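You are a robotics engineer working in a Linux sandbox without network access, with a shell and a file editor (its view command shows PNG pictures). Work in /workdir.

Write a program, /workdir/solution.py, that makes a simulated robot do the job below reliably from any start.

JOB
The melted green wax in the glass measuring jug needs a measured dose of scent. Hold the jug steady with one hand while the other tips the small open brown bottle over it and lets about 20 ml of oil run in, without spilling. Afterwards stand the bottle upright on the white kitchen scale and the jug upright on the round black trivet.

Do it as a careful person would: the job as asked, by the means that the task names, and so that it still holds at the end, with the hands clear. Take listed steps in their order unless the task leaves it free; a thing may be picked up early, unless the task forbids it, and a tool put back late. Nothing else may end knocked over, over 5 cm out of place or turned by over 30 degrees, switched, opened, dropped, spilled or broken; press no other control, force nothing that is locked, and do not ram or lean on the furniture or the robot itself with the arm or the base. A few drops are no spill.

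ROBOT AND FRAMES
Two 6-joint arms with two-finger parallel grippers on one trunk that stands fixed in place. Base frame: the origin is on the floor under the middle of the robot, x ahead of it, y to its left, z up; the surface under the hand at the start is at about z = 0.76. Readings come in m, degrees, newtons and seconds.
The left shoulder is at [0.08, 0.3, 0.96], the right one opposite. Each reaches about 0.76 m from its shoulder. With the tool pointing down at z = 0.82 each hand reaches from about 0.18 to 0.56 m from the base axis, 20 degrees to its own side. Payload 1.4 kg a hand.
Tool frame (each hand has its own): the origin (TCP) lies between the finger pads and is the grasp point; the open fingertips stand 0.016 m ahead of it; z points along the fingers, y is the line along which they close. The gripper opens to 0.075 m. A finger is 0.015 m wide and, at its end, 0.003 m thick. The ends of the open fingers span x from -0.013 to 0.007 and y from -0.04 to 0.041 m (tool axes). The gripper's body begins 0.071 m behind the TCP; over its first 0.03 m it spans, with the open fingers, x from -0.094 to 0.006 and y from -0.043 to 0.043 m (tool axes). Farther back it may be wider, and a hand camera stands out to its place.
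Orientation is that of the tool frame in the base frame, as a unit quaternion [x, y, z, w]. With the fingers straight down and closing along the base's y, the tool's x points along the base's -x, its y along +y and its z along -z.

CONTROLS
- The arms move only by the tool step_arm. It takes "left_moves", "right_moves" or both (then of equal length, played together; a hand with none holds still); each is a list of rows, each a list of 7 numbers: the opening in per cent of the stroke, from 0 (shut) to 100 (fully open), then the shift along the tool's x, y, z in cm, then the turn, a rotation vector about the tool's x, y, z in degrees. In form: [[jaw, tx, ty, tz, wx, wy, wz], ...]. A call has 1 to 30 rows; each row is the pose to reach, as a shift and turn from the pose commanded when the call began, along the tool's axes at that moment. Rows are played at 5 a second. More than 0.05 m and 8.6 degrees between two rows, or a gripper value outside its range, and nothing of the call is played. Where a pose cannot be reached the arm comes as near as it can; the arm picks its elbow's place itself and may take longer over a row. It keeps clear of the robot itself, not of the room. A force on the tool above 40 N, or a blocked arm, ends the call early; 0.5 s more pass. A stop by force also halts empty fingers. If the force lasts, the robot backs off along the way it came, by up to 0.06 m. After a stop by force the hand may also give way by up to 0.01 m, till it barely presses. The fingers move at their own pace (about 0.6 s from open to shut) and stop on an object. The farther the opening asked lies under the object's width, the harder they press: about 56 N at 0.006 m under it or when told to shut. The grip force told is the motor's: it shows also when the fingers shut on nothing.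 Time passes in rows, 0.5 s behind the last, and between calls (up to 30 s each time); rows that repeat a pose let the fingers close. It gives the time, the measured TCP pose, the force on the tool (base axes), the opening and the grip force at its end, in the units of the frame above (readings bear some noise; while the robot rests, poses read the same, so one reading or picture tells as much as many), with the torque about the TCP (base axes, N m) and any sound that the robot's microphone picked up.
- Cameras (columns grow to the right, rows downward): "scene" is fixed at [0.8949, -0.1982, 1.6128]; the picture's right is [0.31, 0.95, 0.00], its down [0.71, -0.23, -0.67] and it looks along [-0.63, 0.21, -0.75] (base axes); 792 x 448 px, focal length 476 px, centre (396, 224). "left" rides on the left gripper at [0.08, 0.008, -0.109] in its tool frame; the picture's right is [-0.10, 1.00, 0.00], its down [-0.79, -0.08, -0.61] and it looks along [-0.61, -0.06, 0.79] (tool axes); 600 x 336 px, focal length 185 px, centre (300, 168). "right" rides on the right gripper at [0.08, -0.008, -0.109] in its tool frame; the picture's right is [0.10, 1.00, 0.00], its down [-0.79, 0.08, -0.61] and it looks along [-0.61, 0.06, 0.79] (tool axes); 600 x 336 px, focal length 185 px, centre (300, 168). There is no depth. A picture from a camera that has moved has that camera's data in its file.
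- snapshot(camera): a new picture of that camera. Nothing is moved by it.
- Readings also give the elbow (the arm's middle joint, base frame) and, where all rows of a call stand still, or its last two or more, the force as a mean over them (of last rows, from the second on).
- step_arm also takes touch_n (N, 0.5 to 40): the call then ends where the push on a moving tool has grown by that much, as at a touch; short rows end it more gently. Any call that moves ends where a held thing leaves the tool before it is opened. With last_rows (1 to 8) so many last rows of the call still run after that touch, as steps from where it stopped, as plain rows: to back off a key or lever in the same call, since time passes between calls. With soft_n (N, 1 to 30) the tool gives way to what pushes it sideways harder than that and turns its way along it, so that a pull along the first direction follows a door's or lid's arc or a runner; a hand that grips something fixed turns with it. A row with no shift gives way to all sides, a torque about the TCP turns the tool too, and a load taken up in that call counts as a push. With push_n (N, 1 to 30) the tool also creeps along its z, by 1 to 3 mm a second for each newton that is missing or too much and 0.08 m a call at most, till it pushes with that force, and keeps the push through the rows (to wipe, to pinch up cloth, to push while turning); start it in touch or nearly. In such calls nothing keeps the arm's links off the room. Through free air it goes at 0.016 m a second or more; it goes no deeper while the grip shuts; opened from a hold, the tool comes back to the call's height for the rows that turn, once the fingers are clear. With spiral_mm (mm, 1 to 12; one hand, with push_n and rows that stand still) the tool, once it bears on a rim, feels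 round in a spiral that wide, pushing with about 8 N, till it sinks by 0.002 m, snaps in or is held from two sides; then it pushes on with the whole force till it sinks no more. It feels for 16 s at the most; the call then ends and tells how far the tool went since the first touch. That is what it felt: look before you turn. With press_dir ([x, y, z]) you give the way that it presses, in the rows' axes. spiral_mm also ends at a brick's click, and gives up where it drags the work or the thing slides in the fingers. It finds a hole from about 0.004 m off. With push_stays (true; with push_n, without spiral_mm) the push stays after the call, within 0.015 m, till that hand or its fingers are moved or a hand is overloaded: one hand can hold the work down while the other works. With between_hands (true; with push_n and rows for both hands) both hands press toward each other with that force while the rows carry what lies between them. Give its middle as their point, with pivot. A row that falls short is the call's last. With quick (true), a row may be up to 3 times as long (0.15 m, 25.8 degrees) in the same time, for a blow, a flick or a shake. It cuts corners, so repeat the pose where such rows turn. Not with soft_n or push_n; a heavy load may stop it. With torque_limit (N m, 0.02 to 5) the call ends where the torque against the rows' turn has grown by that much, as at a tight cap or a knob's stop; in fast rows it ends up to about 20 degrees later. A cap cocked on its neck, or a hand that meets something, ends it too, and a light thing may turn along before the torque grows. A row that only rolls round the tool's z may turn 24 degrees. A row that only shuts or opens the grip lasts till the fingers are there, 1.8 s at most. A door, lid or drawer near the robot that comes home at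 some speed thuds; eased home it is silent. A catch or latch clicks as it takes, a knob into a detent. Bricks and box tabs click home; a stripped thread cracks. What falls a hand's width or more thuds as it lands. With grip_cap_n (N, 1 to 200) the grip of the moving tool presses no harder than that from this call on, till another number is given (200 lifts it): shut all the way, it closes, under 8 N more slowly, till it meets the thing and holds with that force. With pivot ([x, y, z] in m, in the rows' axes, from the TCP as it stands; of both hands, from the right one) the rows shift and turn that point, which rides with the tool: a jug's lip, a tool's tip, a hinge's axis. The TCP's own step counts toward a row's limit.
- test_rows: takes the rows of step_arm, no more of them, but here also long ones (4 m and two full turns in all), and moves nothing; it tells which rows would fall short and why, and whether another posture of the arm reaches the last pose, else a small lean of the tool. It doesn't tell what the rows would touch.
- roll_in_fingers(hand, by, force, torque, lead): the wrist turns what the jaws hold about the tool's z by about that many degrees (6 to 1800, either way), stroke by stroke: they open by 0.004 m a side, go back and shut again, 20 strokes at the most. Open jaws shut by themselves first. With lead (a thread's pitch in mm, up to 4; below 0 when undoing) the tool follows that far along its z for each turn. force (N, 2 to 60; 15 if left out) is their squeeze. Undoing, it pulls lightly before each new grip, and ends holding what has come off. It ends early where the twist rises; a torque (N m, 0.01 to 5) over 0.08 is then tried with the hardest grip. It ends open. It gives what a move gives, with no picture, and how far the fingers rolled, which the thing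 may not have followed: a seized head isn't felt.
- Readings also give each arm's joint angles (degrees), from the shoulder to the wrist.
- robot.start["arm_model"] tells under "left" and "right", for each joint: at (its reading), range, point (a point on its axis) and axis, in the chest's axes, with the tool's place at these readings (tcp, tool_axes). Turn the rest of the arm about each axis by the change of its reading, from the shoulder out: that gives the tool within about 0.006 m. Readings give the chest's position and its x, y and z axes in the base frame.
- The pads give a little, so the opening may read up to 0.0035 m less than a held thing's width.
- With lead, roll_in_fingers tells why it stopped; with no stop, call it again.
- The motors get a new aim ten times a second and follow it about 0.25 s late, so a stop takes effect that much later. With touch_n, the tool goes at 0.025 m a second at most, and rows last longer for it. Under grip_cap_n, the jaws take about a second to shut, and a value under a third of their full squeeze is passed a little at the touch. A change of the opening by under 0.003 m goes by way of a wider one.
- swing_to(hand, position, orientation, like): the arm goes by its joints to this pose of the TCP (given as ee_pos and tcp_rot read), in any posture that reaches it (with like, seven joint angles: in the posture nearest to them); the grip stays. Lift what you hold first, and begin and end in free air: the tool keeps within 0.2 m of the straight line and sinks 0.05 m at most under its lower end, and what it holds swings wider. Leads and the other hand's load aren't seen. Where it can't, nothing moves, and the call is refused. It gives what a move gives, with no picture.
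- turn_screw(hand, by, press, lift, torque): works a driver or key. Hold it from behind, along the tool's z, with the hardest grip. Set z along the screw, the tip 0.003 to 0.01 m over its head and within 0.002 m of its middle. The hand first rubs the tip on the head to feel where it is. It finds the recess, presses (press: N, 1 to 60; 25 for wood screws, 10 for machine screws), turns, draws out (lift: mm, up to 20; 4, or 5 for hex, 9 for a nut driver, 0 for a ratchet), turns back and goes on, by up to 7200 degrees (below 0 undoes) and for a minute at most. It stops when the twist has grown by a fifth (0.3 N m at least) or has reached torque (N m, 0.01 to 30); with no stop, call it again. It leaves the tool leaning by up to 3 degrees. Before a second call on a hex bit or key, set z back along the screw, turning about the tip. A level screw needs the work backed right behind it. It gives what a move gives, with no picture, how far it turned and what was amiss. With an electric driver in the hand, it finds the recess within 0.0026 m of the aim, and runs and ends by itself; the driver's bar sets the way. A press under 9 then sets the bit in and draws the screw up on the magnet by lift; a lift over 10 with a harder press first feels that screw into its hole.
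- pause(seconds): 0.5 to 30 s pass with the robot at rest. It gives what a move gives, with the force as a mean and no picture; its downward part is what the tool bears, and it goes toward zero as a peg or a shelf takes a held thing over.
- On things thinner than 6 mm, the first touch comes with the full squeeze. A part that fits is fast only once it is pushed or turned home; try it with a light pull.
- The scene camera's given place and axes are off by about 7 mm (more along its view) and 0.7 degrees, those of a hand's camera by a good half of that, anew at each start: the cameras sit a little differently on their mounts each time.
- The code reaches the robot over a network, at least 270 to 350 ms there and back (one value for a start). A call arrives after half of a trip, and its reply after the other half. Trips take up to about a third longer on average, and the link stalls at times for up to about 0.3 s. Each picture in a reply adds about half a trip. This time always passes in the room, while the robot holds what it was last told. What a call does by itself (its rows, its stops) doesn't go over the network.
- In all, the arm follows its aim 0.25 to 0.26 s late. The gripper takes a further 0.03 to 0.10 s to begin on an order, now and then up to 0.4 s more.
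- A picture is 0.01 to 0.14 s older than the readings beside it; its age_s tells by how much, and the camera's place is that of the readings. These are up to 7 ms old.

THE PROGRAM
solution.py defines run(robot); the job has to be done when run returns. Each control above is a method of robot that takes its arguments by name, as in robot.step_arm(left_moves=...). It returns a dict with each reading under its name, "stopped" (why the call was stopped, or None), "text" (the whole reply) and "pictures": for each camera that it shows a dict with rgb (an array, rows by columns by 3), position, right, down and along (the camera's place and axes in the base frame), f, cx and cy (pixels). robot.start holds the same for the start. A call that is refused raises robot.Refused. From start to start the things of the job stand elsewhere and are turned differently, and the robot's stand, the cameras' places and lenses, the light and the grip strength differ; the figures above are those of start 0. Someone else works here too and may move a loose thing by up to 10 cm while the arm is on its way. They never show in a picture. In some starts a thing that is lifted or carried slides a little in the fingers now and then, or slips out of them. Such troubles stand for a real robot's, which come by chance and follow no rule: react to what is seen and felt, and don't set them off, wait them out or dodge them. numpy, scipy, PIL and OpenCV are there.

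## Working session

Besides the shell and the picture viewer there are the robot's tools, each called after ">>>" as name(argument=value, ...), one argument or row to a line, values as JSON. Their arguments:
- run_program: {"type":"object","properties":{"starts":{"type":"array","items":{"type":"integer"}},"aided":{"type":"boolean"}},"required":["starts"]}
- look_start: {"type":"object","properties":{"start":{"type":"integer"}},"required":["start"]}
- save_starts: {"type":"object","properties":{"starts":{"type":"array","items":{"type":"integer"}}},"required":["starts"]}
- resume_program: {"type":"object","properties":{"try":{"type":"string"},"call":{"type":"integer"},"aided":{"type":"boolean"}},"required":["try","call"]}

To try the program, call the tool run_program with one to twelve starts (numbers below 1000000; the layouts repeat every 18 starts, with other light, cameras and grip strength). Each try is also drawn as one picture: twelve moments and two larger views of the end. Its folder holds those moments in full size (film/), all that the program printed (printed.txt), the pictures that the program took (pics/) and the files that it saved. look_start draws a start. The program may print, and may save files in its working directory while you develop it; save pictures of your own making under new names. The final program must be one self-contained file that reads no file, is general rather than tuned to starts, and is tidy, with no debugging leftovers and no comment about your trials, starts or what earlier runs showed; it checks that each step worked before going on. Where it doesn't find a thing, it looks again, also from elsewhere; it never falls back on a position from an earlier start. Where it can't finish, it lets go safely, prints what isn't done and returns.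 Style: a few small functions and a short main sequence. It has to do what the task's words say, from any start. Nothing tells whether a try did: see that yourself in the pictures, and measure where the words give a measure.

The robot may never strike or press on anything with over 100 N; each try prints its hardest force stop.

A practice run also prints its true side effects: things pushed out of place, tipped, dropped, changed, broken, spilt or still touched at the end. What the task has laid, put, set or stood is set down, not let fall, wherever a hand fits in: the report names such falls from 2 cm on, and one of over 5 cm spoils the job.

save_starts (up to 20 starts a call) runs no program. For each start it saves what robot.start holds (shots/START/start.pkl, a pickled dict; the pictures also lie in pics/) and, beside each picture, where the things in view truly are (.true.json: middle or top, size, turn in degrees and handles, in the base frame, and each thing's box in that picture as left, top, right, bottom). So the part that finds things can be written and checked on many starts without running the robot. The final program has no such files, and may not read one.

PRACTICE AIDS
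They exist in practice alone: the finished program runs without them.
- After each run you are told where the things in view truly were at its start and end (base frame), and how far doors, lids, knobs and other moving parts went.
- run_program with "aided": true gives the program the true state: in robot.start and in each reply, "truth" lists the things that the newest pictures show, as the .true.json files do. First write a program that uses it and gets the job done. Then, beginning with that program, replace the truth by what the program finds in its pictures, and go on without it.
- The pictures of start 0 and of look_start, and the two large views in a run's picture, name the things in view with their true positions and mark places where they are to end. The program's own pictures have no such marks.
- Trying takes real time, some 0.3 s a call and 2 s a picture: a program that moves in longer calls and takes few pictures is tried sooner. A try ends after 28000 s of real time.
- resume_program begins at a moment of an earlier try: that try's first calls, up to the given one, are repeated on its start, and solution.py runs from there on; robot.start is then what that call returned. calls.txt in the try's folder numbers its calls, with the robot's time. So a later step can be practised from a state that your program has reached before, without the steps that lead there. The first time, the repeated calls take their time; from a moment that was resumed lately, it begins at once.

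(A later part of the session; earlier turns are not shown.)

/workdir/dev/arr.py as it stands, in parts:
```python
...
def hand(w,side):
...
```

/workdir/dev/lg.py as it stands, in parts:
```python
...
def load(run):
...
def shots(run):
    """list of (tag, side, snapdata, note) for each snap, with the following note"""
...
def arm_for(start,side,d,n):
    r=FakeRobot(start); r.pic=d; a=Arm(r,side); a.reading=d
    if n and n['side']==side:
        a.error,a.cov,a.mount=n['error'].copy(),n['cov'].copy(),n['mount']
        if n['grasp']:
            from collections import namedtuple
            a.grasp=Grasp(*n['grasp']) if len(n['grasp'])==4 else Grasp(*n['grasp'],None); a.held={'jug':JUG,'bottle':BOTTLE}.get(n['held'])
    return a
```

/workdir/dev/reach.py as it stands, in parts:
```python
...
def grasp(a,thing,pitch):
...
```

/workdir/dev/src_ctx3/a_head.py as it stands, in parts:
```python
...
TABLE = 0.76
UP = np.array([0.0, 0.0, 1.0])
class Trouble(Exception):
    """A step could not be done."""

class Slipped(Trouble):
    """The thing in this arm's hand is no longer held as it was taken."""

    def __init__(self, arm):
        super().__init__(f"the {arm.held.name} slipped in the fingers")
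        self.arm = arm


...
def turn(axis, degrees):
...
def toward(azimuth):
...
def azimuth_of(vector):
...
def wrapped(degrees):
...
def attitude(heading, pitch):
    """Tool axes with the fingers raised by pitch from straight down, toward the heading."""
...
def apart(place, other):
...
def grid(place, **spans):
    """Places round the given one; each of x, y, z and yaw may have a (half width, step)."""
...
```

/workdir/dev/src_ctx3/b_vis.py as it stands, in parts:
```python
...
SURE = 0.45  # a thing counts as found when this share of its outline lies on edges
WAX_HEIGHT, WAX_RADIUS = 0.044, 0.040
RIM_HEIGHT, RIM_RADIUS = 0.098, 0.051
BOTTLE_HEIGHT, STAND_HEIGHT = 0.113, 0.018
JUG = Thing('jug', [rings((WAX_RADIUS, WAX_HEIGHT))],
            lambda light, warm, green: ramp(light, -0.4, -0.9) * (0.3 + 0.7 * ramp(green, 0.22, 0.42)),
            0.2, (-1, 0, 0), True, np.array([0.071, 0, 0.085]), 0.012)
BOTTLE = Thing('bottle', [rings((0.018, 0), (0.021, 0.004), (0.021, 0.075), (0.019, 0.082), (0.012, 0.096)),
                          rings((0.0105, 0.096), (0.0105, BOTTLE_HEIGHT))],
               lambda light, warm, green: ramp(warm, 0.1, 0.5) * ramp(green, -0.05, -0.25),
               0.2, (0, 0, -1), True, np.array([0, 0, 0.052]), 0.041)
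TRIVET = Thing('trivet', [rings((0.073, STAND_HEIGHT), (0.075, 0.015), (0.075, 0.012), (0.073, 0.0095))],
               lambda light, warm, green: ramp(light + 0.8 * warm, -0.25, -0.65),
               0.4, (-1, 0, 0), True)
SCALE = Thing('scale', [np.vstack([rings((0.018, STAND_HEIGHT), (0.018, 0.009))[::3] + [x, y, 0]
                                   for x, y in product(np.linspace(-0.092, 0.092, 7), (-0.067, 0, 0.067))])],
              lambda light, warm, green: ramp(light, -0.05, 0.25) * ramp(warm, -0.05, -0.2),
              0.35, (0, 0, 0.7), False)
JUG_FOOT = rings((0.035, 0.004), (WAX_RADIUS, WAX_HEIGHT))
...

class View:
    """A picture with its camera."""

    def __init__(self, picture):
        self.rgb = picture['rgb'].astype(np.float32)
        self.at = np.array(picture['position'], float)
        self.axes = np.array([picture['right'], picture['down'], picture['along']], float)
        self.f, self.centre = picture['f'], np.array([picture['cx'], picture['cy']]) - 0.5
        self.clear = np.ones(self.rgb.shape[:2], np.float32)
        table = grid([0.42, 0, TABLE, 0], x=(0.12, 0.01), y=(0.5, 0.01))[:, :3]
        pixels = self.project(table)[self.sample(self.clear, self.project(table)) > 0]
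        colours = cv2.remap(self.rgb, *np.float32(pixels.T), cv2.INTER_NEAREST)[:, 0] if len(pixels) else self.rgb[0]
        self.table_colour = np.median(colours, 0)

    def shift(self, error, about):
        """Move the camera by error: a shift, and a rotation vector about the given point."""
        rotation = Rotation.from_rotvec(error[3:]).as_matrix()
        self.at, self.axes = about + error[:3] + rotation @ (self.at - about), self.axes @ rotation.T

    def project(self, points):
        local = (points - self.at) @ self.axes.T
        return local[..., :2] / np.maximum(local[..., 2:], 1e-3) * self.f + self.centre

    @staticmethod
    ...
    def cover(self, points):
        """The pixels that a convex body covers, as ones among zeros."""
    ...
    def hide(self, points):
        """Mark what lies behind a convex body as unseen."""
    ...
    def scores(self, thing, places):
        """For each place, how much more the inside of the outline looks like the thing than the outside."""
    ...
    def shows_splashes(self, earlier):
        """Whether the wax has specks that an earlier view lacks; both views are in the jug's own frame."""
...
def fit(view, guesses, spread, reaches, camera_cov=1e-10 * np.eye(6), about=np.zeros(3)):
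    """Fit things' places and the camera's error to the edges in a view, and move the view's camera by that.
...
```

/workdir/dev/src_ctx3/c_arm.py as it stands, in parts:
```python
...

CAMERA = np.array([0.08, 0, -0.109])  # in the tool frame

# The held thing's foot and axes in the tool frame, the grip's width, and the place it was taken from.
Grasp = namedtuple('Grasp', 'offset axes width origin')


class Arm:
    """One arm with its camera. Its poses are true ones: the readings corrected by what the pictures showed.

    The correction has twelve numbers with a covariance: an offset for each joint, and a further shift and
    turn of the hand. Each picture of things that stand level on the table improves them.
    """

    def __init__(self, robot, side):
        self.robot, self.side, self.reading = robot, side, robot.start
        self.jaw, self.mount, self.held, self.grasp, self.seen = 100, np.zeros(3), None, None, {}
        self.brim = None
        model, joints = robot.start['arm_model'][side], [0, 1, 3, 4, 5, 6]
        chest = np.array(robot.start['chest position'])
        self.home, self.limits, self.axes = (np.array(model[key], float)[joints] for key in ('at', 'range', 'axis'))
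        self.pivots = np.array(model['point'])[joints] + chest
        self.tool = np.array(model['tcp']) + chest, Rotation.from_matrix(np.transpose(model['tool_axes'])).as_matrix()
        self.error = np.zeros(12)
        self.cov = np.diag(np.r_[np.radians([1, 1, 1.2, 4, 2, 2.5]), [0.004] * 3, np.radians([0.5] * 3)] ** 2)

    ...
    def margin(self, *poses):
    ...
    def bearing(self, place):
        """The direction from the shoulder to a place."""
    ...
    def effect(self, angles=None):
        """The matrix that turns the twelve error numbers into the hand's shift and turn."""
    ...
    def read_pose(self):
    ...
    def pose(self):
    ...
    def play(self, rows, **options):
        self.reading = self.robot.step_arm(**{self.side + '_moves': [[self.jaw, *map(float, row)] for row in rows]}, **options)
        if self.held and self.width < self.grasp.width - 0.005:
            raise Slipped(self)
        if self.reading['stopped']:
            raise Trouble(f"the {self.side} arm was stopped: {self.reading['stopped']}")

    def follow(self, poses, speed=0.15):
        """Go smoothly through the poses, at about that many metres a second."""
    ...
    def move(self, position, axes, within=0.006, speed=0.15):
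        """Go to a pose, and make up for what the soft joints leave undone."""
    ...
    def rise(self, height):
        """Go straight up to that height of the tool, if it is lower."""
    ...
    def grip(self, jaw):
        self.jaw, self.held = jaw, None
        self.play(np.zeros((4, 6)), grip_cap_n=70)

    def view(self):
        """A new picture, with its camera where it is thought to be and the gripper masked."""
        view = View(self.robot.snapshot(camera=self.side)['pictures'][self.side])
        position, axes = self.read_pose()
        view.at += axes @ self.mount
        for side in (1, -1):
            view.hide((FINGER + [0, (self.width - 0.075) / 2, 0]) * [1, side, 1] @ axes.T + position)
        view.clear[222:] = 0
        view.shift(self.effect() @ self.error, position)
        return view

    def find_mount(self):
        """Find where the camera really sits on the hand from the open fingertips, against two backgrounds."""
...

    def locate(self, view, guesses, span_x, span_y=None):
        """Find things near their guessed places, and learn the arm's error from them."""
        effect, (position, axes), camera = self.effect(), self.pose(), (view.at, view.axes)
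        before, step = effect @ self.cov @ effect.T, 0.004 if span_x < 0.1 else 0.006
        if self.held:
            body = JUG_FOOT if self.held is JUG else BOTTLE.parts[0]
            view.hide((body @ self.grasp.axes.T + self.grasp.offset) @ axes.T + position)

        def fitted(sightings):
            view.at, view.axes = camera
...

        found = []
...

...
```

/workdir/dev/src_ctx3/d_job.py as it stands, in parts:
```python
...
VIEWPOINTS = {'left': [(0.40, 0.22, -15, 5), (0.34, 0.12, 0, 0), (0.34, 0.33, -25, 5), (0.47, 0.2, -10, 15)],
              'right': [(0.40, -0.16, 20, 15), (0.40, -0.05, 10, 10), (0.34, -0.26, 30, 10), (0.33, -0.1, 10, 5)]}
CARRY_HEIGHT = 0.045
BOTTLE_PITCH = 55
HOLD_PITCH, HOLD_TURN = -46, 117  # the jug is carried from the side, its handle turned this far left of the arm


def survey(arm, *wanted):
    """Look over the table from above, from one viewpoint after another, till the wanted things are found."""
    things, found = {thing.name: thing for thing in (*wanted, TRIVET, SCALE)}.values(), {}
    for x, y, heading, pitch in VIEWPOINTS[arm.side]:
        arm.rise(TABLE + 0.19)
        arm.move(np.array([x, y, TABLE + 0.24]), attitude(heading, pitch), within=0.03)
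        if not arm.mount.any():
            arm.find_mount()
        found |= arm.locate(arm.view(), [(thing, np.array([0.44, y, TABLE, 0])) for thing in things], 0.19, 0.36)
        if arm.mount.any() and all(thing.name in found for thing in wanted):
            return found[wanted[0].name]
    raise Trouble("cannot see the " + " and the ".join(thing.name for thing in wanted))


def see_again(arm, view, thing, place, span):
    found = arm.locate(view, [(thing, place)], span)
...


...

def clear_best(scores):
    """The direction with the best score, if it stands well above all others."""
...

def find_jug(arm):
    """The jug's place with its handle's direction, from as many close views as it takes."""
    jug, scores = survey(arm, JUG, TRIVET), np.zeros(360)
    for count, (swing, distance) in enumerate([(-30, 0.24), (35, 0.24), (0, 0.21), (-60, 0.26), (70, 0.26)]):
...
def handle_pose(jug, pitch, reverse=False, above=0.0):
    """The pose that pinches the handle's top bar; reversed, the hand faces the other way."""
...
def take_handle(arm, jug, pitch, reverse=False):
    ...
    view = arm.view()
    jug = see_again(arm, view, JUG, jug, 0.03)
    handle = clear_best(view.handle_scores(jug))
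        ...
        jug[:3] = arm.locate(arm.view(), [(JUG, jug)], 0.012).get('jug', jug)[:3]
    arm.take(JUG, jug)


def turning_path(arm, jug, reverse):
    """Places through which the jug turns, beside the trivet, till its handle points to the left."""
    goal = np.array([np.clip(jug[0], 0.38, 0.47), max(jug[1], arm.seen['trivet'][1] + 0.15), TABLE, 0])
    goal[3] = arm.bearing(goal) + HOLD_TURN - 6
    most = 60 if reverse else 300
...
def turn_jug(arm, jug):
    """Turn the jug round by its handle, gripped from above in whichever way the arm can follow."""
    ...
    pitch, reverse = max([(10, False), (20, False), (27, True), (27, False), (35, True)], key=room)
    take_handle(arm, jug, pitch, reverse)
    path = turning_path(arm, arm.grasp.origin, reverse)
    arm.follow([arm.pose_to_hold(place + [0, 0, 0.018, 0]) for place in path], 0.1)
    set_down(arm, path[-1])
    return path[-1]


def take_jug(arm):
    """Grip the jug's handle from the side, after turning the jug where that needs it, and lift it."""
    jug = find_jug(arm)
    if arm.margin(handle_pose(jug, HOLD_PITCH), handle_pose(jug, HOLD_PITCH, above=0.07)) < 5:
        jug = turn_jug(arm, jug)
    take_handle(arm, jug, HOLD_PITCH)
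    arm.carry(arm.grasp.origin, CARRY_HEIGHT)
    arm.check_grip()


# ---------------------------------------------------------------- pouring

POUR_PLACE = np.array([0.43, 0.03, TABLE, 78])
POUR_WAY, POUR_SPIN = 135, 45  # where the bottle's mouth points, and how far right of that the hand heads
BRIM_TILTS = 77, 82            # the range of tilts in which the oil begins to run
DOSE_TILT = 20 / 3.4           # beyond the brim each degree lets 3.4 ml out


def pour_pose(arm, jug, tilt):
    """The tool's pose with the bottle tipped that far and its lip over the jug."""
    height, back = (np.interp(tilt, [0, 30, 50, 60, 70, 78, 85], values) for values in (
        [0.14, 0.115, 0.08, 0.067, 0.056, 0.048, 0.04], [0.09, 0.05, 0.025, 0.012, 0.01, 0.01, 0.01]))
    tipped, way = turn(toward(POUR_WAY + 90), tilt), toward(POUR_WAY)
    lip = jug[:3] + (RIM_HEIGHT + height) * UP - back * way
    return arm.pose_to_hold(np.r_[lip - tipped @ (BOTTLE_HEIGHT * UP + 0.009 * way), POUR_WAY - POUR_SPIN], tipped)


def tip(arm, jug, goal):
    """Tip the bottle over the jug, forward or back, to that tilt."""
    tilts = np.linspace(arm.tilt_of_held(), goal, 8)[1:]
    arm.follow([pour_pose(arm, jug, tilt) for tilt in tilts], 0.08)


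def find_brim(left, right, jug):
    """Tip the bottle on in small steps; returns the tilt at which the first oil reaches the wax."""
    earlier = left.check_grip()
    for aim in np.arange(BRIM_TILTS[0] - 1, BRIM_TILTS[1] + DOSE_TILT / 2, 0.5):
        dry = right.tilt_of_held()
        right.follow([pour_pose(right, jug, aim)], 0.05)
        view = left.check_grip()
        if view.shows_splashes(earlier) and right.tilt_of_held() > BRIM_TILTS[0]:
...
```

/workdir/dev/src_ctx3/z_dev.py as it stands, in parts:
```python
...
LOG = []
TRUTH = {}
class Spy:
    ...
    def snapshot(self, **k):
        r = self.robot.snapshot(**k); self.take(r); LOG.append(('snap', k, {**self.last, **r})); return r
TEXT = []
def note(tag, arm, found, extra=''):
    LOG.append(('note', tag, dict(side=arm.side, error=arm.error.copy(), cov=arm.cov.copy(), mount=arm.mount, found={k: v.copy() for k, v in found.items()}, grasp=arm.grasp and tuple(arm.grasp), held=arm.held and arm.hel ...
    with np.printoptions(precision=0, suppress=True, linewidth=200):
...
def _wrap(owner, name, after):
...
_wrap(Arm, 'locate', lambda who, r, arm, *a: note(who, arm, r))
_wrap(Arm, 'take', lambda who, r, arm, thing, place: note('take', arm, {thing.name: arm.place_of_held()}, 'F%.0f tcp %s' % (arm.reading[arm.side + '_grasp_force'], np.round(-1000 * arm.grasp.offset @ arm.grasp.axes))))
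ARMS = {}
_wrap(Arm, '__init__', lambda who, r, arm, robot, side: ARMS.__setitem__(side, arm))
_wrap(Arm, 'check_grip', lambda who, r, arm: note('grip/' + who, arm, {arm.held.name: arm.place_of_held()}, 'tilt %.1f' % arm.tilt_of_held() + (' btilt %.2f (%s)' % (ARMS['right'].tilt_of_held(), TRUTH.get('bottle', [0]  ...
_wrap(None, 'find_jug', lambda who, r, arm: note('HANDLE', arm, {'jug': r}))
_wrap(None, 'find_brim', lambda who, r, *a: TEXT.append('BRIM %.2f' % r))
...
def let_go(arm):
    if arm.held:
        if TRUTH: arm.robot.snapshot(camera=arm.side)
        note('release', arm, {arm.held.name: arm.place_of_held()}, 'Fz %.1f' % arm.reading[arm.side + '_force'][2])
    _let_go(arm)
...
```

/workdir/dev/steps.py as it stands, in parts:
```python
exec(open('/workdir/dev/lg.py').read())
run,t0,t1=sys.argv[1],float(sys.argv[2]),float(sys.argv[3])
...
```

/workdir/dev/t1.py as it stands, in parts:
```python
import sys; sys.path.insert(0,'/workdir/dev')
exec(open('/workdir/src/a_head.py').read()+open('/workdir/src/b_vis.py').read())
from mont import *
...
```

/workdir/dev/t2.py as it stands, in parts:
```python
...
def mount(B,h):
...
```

View /tmp/m.png

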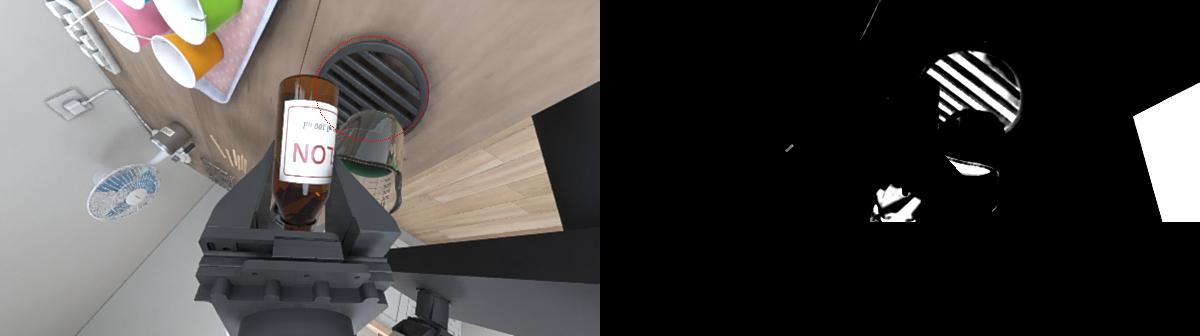

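```bash
cd /workdir; python3 - <<'E'
import re
def sub(path, pairs):
    s=open(path).read()
    for a,b in pairs:
        assert s.count(a)==1,(path,a,s.count(a))
        s=s.replace(a,b)
    open(path,'w').write(s)
def between(path,a,b,new):
    s=open(path).read(); i=s.index(a); j=s.index(b,i) if b else len(s)
    open(path,'w').write(s[:i]+new+s[j:])
sub('src/a_head.py',[('''class Slipped(Trouble):''','''class Lost(Trouble):
    """A thing is not to be seen from anywhere."""


class Slipped(Trouble):''')])
between('src/b_vis.py','class View:','    def shift(','''class View:
    """A picture with its camera; only so many of its rows are looked at."""

    def __init__(self, picture, rows=1000):
        self.rgb = picture['rgb'].astype(np.float32)
        self.at = np.array(picture['position'], float)
        self.axes = np.array([picture['right'], picture['down'], picture['along']], float)
        self.f, self.centre = picture['f'], np.array([picture['cx'], picture['cy']]) - 0.5
        self.clear = np.ones(self.rgb.shape[:2], np.float32)
        self.clear[rows:] = 0
        table = grid([0.47, 0, TABLE, 0], x=(0.15, 0.01), y=(0.5, 0.02))[:, :3]
        table = table[(table - self.at) @ self.axes[2] > 0.03]
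        shown = self.cover(table) * self.clear if len(table) else 0 * self.clear
        self.table_colour = np.median(self.rgb[(shown if shown.any() else self.clear) > 0], 0)

''')
between('src/c_arm.py','CAMERA =','        model, joints','''CAMERA = np.array([0.08, 0, -0.109])  # in the tool frame
HOVER, STRIDE = 0.015, 0.03           # loads travel this low and in steps this short, so that a slip does no harm

Grasp = namedtuple('Grasp', 'offset axes width')  # the held thing's foot and axes in the tool frame, the grip's width


class Arm:
    """One arm with its camera. Its poses are true ones: the readings corrected by what the pictures showed.

    The correction has twelve numbers with a covariance: an offset for each joint, and a further shift and
    turn of the hand. Each picture of things that stand level on the table improves them.
    """

    def __init__(self, robot, side, load, stand):
        self.robot, self.side, self.load, self.stand, self.reading = robot, side, load, stand, robot.start
        self.jaw, self.mount, self.grasp, self.seen = 100, np.zeros(3), None, {}
        self.scene_offset = self.brim = None
''')
sub('src/a_head.py',[('{arm.held.name}','{arm.load.name}')])
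sub('src/c_arm.py',[
("if self.held and self.width <","if self.grasp and self.width <"),
("self.jaw, self.held = jaw, None","self.jaw, self.grasp = jaw, None"),
("""['pictures'][self.side])
        position, axes = self.read_pose()
        view.at += axes""","""['pictures'][self.side], rows=222)
        position, axes = self.read_pose()
        view.at += axes"""),
("        view.clear[222:] = 0\n",""),
])
between('src/c_arm.py','    def locate(',None,'''    def surface(self, places, margin=0.0):
        """The height of what lies under the places or within the margin of them: table, trivet or scale."""
        trivet, scale = (self.seen.get(name, np.full(4, 9.0)) for name in ('trivet', 'scale'))
        over_scale = np.abs((places - scale)[..., :3] @ turn(UP, scale[3])[:, :2]) < np.add((0.11, 0.085), margin)
        return TABLE + STAND_HEIGHT * (over_scale.all(-1) | (apart(places, trivet) < 0.075 + margin))

    def locate(self, view, guesses, span_x, span_y=None):
        """Find things near their guessed places, and learn the arm's error from them."""
        effect, (position, axes), camera = self.effect(), self.pose(), (view.at, view.axes)
        before, step = effect @ self.cov @ effect.T, 0.004 if span_x < 0.1 else 0.006
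        if self.grasp:
            body = JUG_FOOT if self.load is JUG else BOTTLE.parts[0]
            view.hide((body @ self.grasp.axes.T + self.grasp.offset) @ axes.T + position)

        def fitted(sightings):
            view.at, view.axes = camera
            return fit(view, sightings, [0.05, 0.05, 0, 8], (7, 5, 3, 2, 2), before, position)

        found = []
        for thing, guess in guesses:
            view.at, view.axes = camera
            places = grid(guess, x=(span_x, step), y=(span_y or span_x, step))
            if thing.width:
                places[:, 2] = np.maximum(guess[2], self.surface(places))
            peaks = list(view.peaks(thing, places))
            found += islice(((thing, peak) for peak in peaks if fitted([(thing, peak)])[1][0] > SURE), 1)
        while found:
            places, shares, error, after = fitted(found)
            if min(shares) > SURE:
                gain = self.cov @ effect.T @ np.linalg.inv(before)
                self.error, self.cov = self.error + gain @ error, self.cov - gain @ (before - after) @ gain.T
                found = {thing.name: place for (thing, _), place in zip(found, places)}
                self.seen |= found
                return found
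            found.pop(np.argmin(shares))
        return {}

    def watch_stand(self):
        """Keep up with the scale or trivet, should it be moved, by what the scene camera shows of it."""
        view, known = View(self.robot.snapshot(camera='scene')['pictures']['scene']), self.seen[self.stand.name]
        expected = known - (0 if self.scene_offset is None else self.scene_offset)
        guesses = [expected, *view.peaks(self.stand, grid(expected, x=(0.13, 0.006), y=(0.13, 0.006)))]
        fits = [fit(view, [(self.stand, guess)], [0.015, 0.015, 0, 8], (5, 3, 2, 2)) for guess in guesses]
        share, place = max(((share - 0.15 * (apart(place, expected) > 0.025), place) for (place,), (share,), _, _ in fits),
                           key=lambda sighting: sighting[0])
        if share > SURE:
            if self.scene_offset is None:
                self.scene_offset = (known - place) * (apart(known, place) < 0.045)
            if apart(place + self.scene_offset, known) > 0.025:
                self.seen[self.stand.name] = place + self.scene_offset

    def take(self, place):
        """Shut the fingers on the load that stands at that place; the pads centre it and set it square."""
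        self.grip(0)
        if abs(self.width - self.load.width) > 0.005:
            raise Trouble(f"the fingers missed the {self.load.name}")
        position, axes = self.pose()
        up, side = UP @ axes * [1, 0, 1], np.sign(toward(place[3] + 90) @ axes) * [0, 1, 0]
        up /= np.linalg.norm(up)
        self.grasp = Grasp((place[:3] - position) @ axes * [1, 0, 1], np.c_[np.cross(side, up), side, up], self.width)

    def check_grip(self):
        """See how far the load has slid, and allow for it. Returns the view in the load's own frame."""
        self.play(np.zeros((1, 6)))
        view, (position, axes), (offset, inner, width) = self.view(), self.pose(), self.grasp
        view.at, view.axes = ((view.at - position) @ axes - offset) @ inner, view.axes @ axes @ inner
        places = grid([0, 0, -0.02, 0], x=(0.024, 0.004), z=(0.04, 0.002))
        guess = places[view.scores(self.load, places).argmax()]
        (slide,), (share,), _, _ = fit(view, [(self.load, guess)], [0.006, 0.003, 0.006, 0], (7, 5, 3, 2, 2))
        if share > SURE and self.load is BOTTLE and np.linalg.norm(slide) > 0.005:
            self.grasp = Grasp(offset + inner @ slide[:3], inner, width)
        if share > SURE and self.load is JUG:
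            # The jug does not slide along: it swings down about the line between the pads.
            swings = {angle: turn([0, 1, 0], -angle) for angle in np.arange(-5, 45, 0.5)}
            wax, seen = offset @ inner + WAX_HEIGHT * UP, view.project(slide[:3] + WAX_HEIGHT * UP)
            angle = min(swings, key=lambda angle: np.linalg.norm(view.project(swings[angle] @ wax - offset @ inner) - seen))
            if abs(angle) > 3:
                self.grasp = Grasp(inner @ swings[angle] @ inner.T @ offset, inner @ swings[angle], width)
        if np.linalg.norm(self.grasp.offset @ self.grasp.axes + self.load.grip) > 0.013 or abs(self.grasp.axes[2, 2]) < 0.48:
            raise Slipped(self)
        return view

    def place_of_held(self):
        position, axes = self.pose()
        return np.r_[position + axes @ self.grasp.offset, azimuth_of(axes @ self.grasp.axes[:, 0])]

    def tilt_of_held(self):
        return np.degrees(np.arccos(min(1, UP @ self.pose()[1] @ self.grasp.axes[:, 2])))

    def pose_to_hold(self, place, tilt=np.eye(3)):
        """The tool's pose that puts the load at a place, tilted about its foot."""
        axes = tilt @ turn(UP, place[3]) @ self.grasp.axes.T
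        return place[:3] - axes @ self.grasp.offset, axes

    def carry_toward(self, goal):
        """Carry the load one stride toward the goal, just clear of what lies under it. True once it is there."""
        here = self.place_of_held()
        way = np.r_[(goal - here)[:2], 0, wrapped(goal[3] - here[3])]
        step = here + way / max(1, apart(goal, here) / STRIDE, abs(way[3]) / 15)
        height = self.surface(np.array([here, step]), 0.05).max() + HOVER
        if here[2] < height - 0.005:
            step = here.copy()
        elif apart(goal, here) < 0.008 and abs(way[3]) < 5 and here[2] < height + 0.006 and self.tilt_of_held() < 3:
            return True
        step[2] = max(height, here[2] - STRIDE)
        self.follow([self.pose_to_hold(step)], 0.05)
        return False

''')
between('src/d_job.py','CARRY_HEIGHT =','def see_again','''BOTTLE_PITCH = 55
HOLD_PITCH, HOLD_TURN = -46, 116  # the jug is carried from the side, its handle turned this far left of the arm


def survey(arm):
    """Look over the table from above, from one viewpoint after another, till load and stand are found."""
    for x, y, heading, pitch in 2 * VIEWPOINTS[arm.side]:
        arm.rise(TABLE + 0.19)
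        arm.move(np.array([x, y, TABLE + 0.24]), attitude(heading, pitch), within=0.03)
        if not arm.mount.any():
            arm.find_mount()
        guesses = [(thing, np.array([0.44, y, TABLE, 0])) for thing in (arm.load, TRIVET, SCALE)]
        found = arm.locate(arm.view(), guesses, 0.19, 0.36)
        if arm.load.name in found and arm.stand.name in arm.seen and arm.mount.any():
            return found[arm.load.name]
    raise Lost(f"cannot see the {(arm.load if arm.stand.name in arm.seen else arm.stand).name}")


''')
between('src/d_job.py','def see_again','def clear_best','''def see_again(arm, view, place, span):
    found = arm.locate(view, [(arm.load, place)], span)
    if not found:
        raise Trouble(f"the {arm.load.name} is not where it should be")
    return np.r_[found[arm.load.name][:3], place[3]]


def take_bottle(arm):
    """Grip the bottle round its body."""
    bottle = survey(arm)
    bottle[3] = arm.bearing(bottle)
    axes = attitude(bottle[3], BOTTLE_PITCH)
    arm.move(bottle[:3] + BOTTLE.grip - 0.13 * axes[:, 2] + 0.06 * UP, axes, within=0.015)
    for gap in (0.13, 0.08, 0.04, 0):
        arm.move(bottle[:3] + BOTTLE.grip - gap * axes[:, 2], axes, within=0.004 + gap / 12, speed=0.08)
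        bottle = see_again(arm, arm.view(), bottle, 0.012 + gap / 6)
    arm.take(bottle)


''')
sub('src/d_job.py',[
("survey(arm, JUG, TRIVET), np","survey(arm), np"),
("see_again(arm, view, JUG, jug, 0.03)","see_again(arm, view, jug, 0.03)"),
("    arm.take(JUG, jug)\n","    arm.take(jug)\n    return jug\n"),
("""    take_handle(arm, jug, pitch, reverse)
    path = turning_path(arm, arm.grasp.origin, reverse)
""","""    path = turning_path(arm, take_handle(arm, jug, pitch, reverse), reverse)
"""),
("HOLD_TURN - 6","HOLD_TURN - 5"),
])
between('src/d_job.py','def take_jug',None,'''def take_jug(arm):
    """Grip the jug's handle from the side, after turning the jug where that needs it."""
    jug = find_jug(arm)
    if arm.margin(handle_pose(jug, HOLD_PITCH), handle_pose(jug, HOLD_PITCH, above=0.07)) < 5:
        jug = turn_jug(arm, jug)
    take_handle(arm, jug, HOLD_PITCH)


# ---------------------------------------------------------------- carrying and putting down

def spot_on_stand(arm, farthest=0.7):
    """The place for the arm's load on the scale's pan or on the trivet, but no farther ahead than given."""
    place = arm.seen[arm.stand.name]
    middle = place[:3] + STAND_HEIGHT * UP + (0.012 * toward(place[3]) if arm.stand is SCALE else 0)
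    middle[0] = min(middle[0], farthest)
    return np.r_[middle, arm.bearing(middle) + (HOLD_TURN if arm.load is JUG else 0)]


def hold_over_stand(arm, farthest=0.7):
    """Take the load, if need be, and carry it till it hangs just over its stand."""
    if not arm.grasp:
        (take_jug if arm.load is JUG else take_bottle)(arm)
    for _ in range(35):
        arm.watch_stand()
        if arm.carry_toward(spot_on_stand(arm, farthest)):
            return
        arm.check_grip()
    raise Trouble(f"the {arm.load.name} cannot be brought over the {arm.stand.name}")


def set_down(arm, height):
    """Lower the load onto the surface of that height, till it gets there or stops sinking, and let go."""
    gaps = [arm.place_of_held()[2] - height]
    while gaps[-1] > 0 and (len(gaps) < 7 or gaps[-7] - gaps[-1] > 0.001):
        arm.play([np.r_[-0.4 * UP @ arm.pose()[1], 0, 0, 0]] * 2)
        gaps.append(arm.place_of_held()[2] - height)
    let_go(arm)


def let_go(arm):
    """Open the fingers and draw the hand away, back from the bottle or up from the jug."""
    arm.grip(100)
    position, axes = arm.pose()
    if arm.load is BOTTLE and position[2] < TABLE + 0.15:
        arm.move(position - 0.09 * axes[:, 2], axes, within=0.02, speed=0.08)
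    arm.rise(TABLE + 0.17)


def put_on_stand(arm):
    """Stand the load on the scale or the trivet, and see that it stands there."""
    hold_over_stand(arm)
    if arm.load is JUG and arm.locate(arm.view(), [(TRIVET, arm.seen['trivet'])], 0.04):
        hold_over_stand(arm)
    place = spot_on_stand(arm)
    set_down(arm, place[2])
    for back, height in ((0.11, 0.17), (0.06, 0.2), (0.14, 0.22)):
        arm.rise(TABLE + 0.2)
        arm.move(place[:3] - back * toward(arm.bearing(place)) + height * UP, attitude(arm.bearing(place), 8), within=0.03)
        found = arm.locate(arm.view(), [(arm.load, place), (arm.stand, arm.seen[arm.stand.name])], 0.06)
        if arm.load.name in found and apart(found[arm.load.name], spot_on_stand(arm)) < 0.035:
            return
    raise Trouble(f"the {arm.load.name} is not seen standing on the {arm.stand.name}")


def put_down(arm):
    """Stand what the hand still holds on the first flat spot on the way to its stand, and let go."""
    if arm.grasp and arm.load is BOTTLE and 0.01 < arm.width < BOTTLE.width - 0.005:
        arm.grasp = Grasp(-0.1 * arm.grasp.axes[:, 2], arm.grasp.axes, arm.width)  # held by its neck
    if not arm.grasp or arm.width < arm.grasp.width - 0.005:
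        return let_go(arm)
    for _ in range(20):
        here = arm.place_of_held()
        if here[2] < arm.surface(here, -0.035) + 0.025 and arm.surface(here, -0.035) == arm.surface(here, 0.04):
            break
        arm.carry_toward(spot_on_stand(arm))
    set_down(arm, arm.surface(here))


# ---------------------------------------------------------------- pouring

POUR_REACH = 0.47       # the farthest ahead that the bottle can be tipped over the jug
BRIM_TILTS = 77, 82     # the range of tilts in which the oil begins to run
DOSE_TILT = 20 / 3.5    # beyond the brim each degree lets 3.5 ml out


def pour_pose(arm, jug, tilt):
    """The tool's pose with the bottle tipped that far and its lip over the jug, clear of the other hand."""
    height, back = (np.interp(tilt, [0, 30, 50, 60, 70, 78, 85], values) for values in (
        [0.14, 0.115, 0.08, 0.067, 0.056, 0.048, 0.04], [0.09, 0.05, 0.025, 0.012, 0.01, 0.01, 0.01]))
    tipped, way = turn(toward(jug[3] + 147), tilt), toward(jug[3] + 57)
    lip = jug[:3] + (RIM_HEIGHT + height) * UP - back * way
    return arm.pose_to_hold(np.r_[lip - tipped @ (BOTTLE_HEIGHT * UP + 0.009 * way), jug[3] + 12], tipped)


def tip(arm, jug, goal):
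    """Tip the bottle over the jug, forward or back, to that tilt."""
    tilts = np.linspace(arm.tilt_of_held(), goal, 8)[1:]
    arm.follow([pour_pose(arm, jug, tilt) for tilt in tilts], 0.08)


def find_brim(left, right, jug):
    """Tip the bottle on in small steps; returns the tilt at which the first oil reaches the wax."""
    earlier = left.check_grip()
    for aim in np.arange(BRIM_TILTS[0] - 1, BRIM_TILTS[1] + DOSE_TILT / 2, 0.5):
        dry = right.tilt_of_held()
        right.follow([pour_pose(right, jug, aim)], 0.05)
        view = left.check_grip()
        if view.shows_splashes(earlier) and right.tilt_of_held() > BRIM_TILTS[0]:
            return np.clip((dry + right.tilt_of_held()) / 2, *BRIM_TILTS)
        earlier = view
    raise Trouble("no oil is seen to run into the jug")


def dose(left, right):
    """Hold the jug in the air over the trivet and let the dose of oil run in."""
    hold_over_stand(right)
    hold_over_stand(left, POUR_REACH)
    jug = left.place_of_held()
    right.check_grip()
    right.rise(right.pose()[0][2] + 0.04)
    right.move(*pour_pose(right, jug, 0), within=0.01, speed=0.1)
    try:
        tip(right, jug, 45)
        jug[:3] = right.locate(right.view(), [(JUG, jug), (TRIVET, left.seen['trivet'])], 0.03).get('jug', jug)[:3]
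        right.check_grip()
        tip(right, jug, BRIM_TILTS[0] - 4)
        right.move(*pour_pose(right, jug, BRIM_TILTS[0] - 3), within=0.004, speed=0.05)
        right.brim = right.brim or find_brim(left, right, jug)
        for _ in range(30):
            short = right.brim + DOSE_TILT - right.tilt_of_held()
            if short < 0.25:
                break
            right.follow([pour_pose(right, jug, right.tilt_of_held() + np.clip(short / 2, 0.3, 1))], 0.05)
            left.check_grip()
        else:
            raise Trouble("the bottle cannot be tipped far enough")
        right.play(np.zeros((25, 6)))
    finally:
        tip(right, jug, 0)


# ---------------------------------------------------------------- the job

def make_room(left, right, trouble):
    """After a trouble: the bottle leaves the jug's side, a load that slipped is put down, empty hands draw away."""
    slipped = trouble.arm if isinstance(trouble, Slipped) else None
    if right.grasp and right is not slipped:
        hold_over_stand(right)
    for arm in (right, left):
        if arm is slipped or not arm.grasp:
            put_down(arm)


def run(robot):
    left, right = Arm(robot, 'left', JUG, TRIVET), Arm(robot, 'right', BOTTLE, SCALE)
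    steps = {"dose the wax": lambda: dose(left, right),
             "stand the bottle on the scale": lambda: put_on_stand(right),
             "stand the jug on the trivet": lambda: put_on_stand(left)}
    trouble = None
    for _ in range(10):
        try:
            if trouble:
                make_room(left, right, trouble)
            for name in list(steps):
                steps[name]()
                del steps[name]
            return
        except (Trouble, robot.Refused) as error:
            trouble = error
            print(f"Trouble: {trouble}")
            if isinstance(trouble, Lost):
                break
    for arm in (right, left):
        with suppress(Trouble, robot.Refused):
            put_down(arm)
    print("Not done: " + "; ".join(steps))


''')
sub('src/d_job.py',[("    set_down(arm, path[-1])\n","    set_down(arm, TABLE)\n")])
sub('src/z_dev.py',[
("held=arm.held and arm.held.name","held=arm.grasp and arm.load.name"),
("lambda who, r, arm, thing, place: note('take', arm, {thing.name:","lambda who, r, arm, place: note('take', arm, {arm.load.name:"),
("lambda who, r, arm, robot, side: ARMS","lambda who, r, arm, robot, side, *a: ARMS"),
("note('grip/' + who, arm, {arm.held.name:","note('grip/' + who[:6], arm, {arm.load.name:"),
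("if ARMS['right'].held and","if ARMS['right'].grasp and"),
("    if arm.held:\n","    if arm.grasp:\n"),
("note('release', arm, {arm.held.name:","note('release', arm, {arm.load.name:"),
("_wrap(None, 'find_jug'","""_watch = Arm.watch_stand
def watch(arm):
    before, first = arm.seen[arm.stand.name].copy(), arm.scene_offset is None
    _watch(arm)
    if (first and arm.scene_offset is not None) or apart(before, arm.seen[arm.stand.name]) > 0:
        note('WATCH', arm, {arm.stand.name: arm.seen[arm.stand.name]}, 'offset %s moved %.0f' % (np.round(arm.scene_offset[:2] * 1000), 1000 * apart(before, arm.seen[arm.stand.name])))
Arm.watch_stand = watch
_wrap(None, 'find_jug'"""),
("r = self.robot.snapshot(**k); self.take(r); LOG.append(('snap', k, {**self.last, **r})); return r","r = self.robot.snapshot(**k); self.take(r); LOG.append(('snap', k, {**self.last, **r, 'truth0': {a: b.copy() for a, b in TRUTH.items()}})); return r"),
])
sub('dev/lg.py',[("a=Arm(r,side); a.reading=d","a=Arm(r,side,*((JUG,TRIVET) if side=='left' else (BOTTLE,SCALE))); a.reading=d"),
("a.grasp=Grasp(*n['grasp']) if len(n['grasp'])==4 else Grasp(*n['grasp'],None); a.held={'jug':JUG,'bottle':BOTTLE}.get(n['held'])","a.grasp=Grasp(*n['grasp'][:3]) if n['held'] else None")])
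E
cat src/*.py > solution.py; grep -n "held\b" src/[a-d]*.py | grep -v "_held\|\"\"\"\|#"
cat > /tmp/a.py <<'E'
exec(open('/workdir/dev/lg.py').read())
for run in ('012_start47','012_start44'):
  start,S=shots(run); prev={}
  for i,(tag,side,d,n) in enumerate(S[:42]):
    if n is None or n['side']!=side: continue
    a=arm_for(start,side,d,n); T=n['truth']
    if tag.startswith('grip'):
        if side in prev and prev[side]: a.grasp=Grasp(*prev[side][:3])
        g=a.grasp; a.play=lambda *x,**k:0
        try: a.check_grip()
        except Slipped: print('slipped')
        print(i,tag,'slide',np.round(1000*(a.grasp.offset-g.offset)),'turn %.1f'%np.degrees(Rotation.from_matrix(g.axes.T@a.grasp.axes).magnitude()),'true',T[a.load.name][4]) if a.grasp is not g else None
    elif tag!='release':
        v=a.view(); want=set(n['found'])|({'trivet','jug'} if tag=='dose' else set())
        th={'jug':JUG,'bottle':BOTTLE,'scale':SCALE,'trivet':TRIVET}
        r=a.locate(v,[(th[k],T[k][:4]+[.008,.005,0,0]) for k in want],.03)
        print(i,tag,v.table_colour,{k:np.round(1000*(p-T[k][:4])[:2]) for k,p in r.items()},'MISSING' if set(n['found'])-set(r) else '')
    if tag!='grip/dose' or i!=32: prev[side]=n['grasp'] if n['held'] else None
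    if tag.startswith('take'):
        prev[side]=None
E
python3 /tmp/a.py 2>&1 | cut -c1-150 | head -60
```

```text
0 survey [139. 124. 113.] {'trivet': array([-8., -5.]), 'bottle': array([-7., -6.]), 'scale': array([-5., -5.])} 
1 survey [142. 126. 115.] {'trivet': array([-9., -5.]), 'bottle': array([-7., -6.]), 'scale': array([-5., -5.])} 
2 take_bottle [127. 114. 106.] {'bottle': array([-3., -3.])} 
3 take_bottle [136. 123. 114.] {'bottle': array([-2., -2.])} 
4 take_bottle [127. 114. 106.] {'bottle': array([-3., -1.])} 
5 take_bottle [136. 121. 112.] {'bottle': array([-2.,  0.])} 
7 survey [159. 142. 126.] {'trivet': array([-12.,  -7.]), 'jug': array([ 3., -8.])} 
8 survey [147. 131. 115.] {'trivet': array([-12.,  -7.]), 'jug': array([ 3., -8.])} 
9 find_jug [154. 135. 119.] {'jug': array([ 7., -6.])} 
10 find_jug [147. 129. 112.] {'jug': array([ 6., -4.])} 
11 take_handle [145. 130. 117.] {'jug': array([ 2., -2.])} 
12 take_handle [154. 137. 124.] {'jug': array([ 0., -2.])} 
13 take_handle [139. 123. 111.] {'jug': array([-1., -3.])} 
17 dose [152. 136. 126.] {'trivet': array([-3., -0.])} 
33 put_on [127. 114. 105.] {'scale': array([ 4., -3.])} 
36 put_on [166. 150. 138.] {'bottle': array([ 3., -1.]), 'scale': array([ 2., -2.])} 
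37 put_on [146. 131. 117.] {} 
38 put_on [142. 126. 115.] {'trivet': array([ 3., -9.])} 
41 put_on [142. 124. 109.] {'trivet': array([ 2., -8.]), 'jug': array([  4., -10.])} 
0 survey [123. 106.  96.] {'trivet': array([-7., -8.]), 'bottle': array([-7., -7.]), 'scale': array([-4., -8.])} 
1 survey [117. 101.  91.] {'trivet': array([-8., -8.]), 'bottle': array([-8., -7.]), 'scale': array([-4., -7.])} 
2 take_bottle [111.  96.  87.] {'bottle': array([-2., -1.])} 
3 take_bottle [107.  94.  86.] {'bottle': array([-3.,  2.])} 
4 take_bottle [98. 86. 79.] {'bottle': array([-5.,  3.])} 
5 take_bottle [100.  91.  86.] {'bottle': array([-5.,  3.])} 
7 survey [153. 130. 113.] {'trivet': array([-12.,   2.]), 'jug': array([-4., -2.])} 
8 survey [148. 126. 109.] {'trivet': array([-12.,   2.]), 'jug': array([-4., -2.])} 
9 find_jug [137. 117. 104.] {'jug': array([-3.,  2.])} 
10 find_jug [151. 129. 112.] {'jug': array([-4.,  3.])} 
11 take_handle [141. 119. 103.] {'jug': array([-3.,  1.])} 
12 take_handle [132. 112.  97.] {} 
13 take_handle [135. 114. 100.] {} 
15 take_handle [139. 120. 107.] {'jug': array([-2.,  3.])} 
16 take_handle [129. 111.  98.] {'jug': array([-3.,  3.])} 
17 take_handle [143. 122. 108.] {'jug': array([-3.,  4.])} 
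20 survey [138. 119. 104.] {'trivet': array([-8.,  3.])} 
21 survey [127. 109.  95.] {'trivet': array([-11.,   2.]), 'scale': array([-9., -8.])} 
22 survey [130. 111.  96.] {'trivet': array([-10.,  12.])} 
23 survey [149. 128. 113.] {'trivet': array([-10.,  11.])} 
24 survey [137. 117. 101.] {'trivet': array([-12.,  12.])} 
25 survey [130.  111.5  97. ] {'trivet': array([-12.,   8.]), 'scale': array([-10.,  -3.])} 
26 survey [125. 106.  91.] {'trivet': array([-12.,  19.])} 
27 survey [149. 128. 113.] {'trivet': array([-10.,  17.])} 
28 survey [129. 110.  95.] {'trivet': array([-12.,  17.])} 
29 survey [141. 121. 106.] {'trivet': array([-13.,  13.]), 'scale': array([-10.,   3.])} 
30 survey [129. 110.  95.] {'trivet': array([-12.,  24.])} 
31 survey [139. 120. 106.] {'trivet': array([-11.,  22.])} 
32 survey [148. 127. 110.] {'trivet': array([-12.,  23.])} 
33 survey [136. 116. 102.] {'trivet': array([-13.,  18.]), 'scale': array([-10.,   9.])} 
34 survey [121. 103.  89.] {'trivet': array([-12.,  29.])} 
35 survey [142. 122. 109.] {'trivet': array([-11.,  27.])} 
36 survey [139. 120. 104.] {'trivet': array([-13.,  27.])} 
37 survey [126. 108.  94.] {'trivet': array([-13.,  23.]), 'scale': array([-9., 14.])} 
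38 survey [123. 105.  90.] {'trivet': array([-12.,  35.])} 
39 survey [140. 120. 108.] {'trivet': array([-12.,  32.])} 
40 survey [143. 123. 106.] {'trivet': array([-13.,  33.])} 
41 survey [140. 120. 105.] {'trivet': array([-14.,  29.]), 'scale': array([-10.,  21.])} 
```

```bash
cd /workdir
cat > /tmp/a.py <<'E'
exec(open('/workdir/dev/lg.py').read())
start,S=shots('012_start44')
a=arm_for(start,'left',S[20][2],S[20][3]); out=[]
for tag,side,d,n in S[21:44]:
    p=a.read_pose()[0]; a.reading=d; a.robot.pic=d
    a.cov[6:, 6:] += np.diag(np.repeat([0.005, 0.012], 3) ** 2) * np.linalg.norm(p-a.read_pose()[0])
    r=a.locate(a.view(),[(t,np.array([.44,a.read_pose()[0][1],TABLE,0])) for t in (TRIVET,SCALE)],.19,.36)
    out.append(np.round(1000*(r['trivet']-n['truth']['trivet'][:4])[:2]))
print(*out)
E
python3 /tmp/a.py
```

```text
[-8. -4.] [-8.  4.] [-8.  3.] [-9.  2.] [-9. -0.] [-9.  7.] [-7.  4.] [-9.  4.] [-10.   2.] [-9. 10.] [-7.  5.] [-8.  5.] [-9. -1.] [-9.  8.] [-8.  6.] [-9.  5.] [-9. -0.] [-8. 10.] [-8.  7.] [-9.  7.] [-10.   1.] [-9. 11.] [-8.  8.]
```

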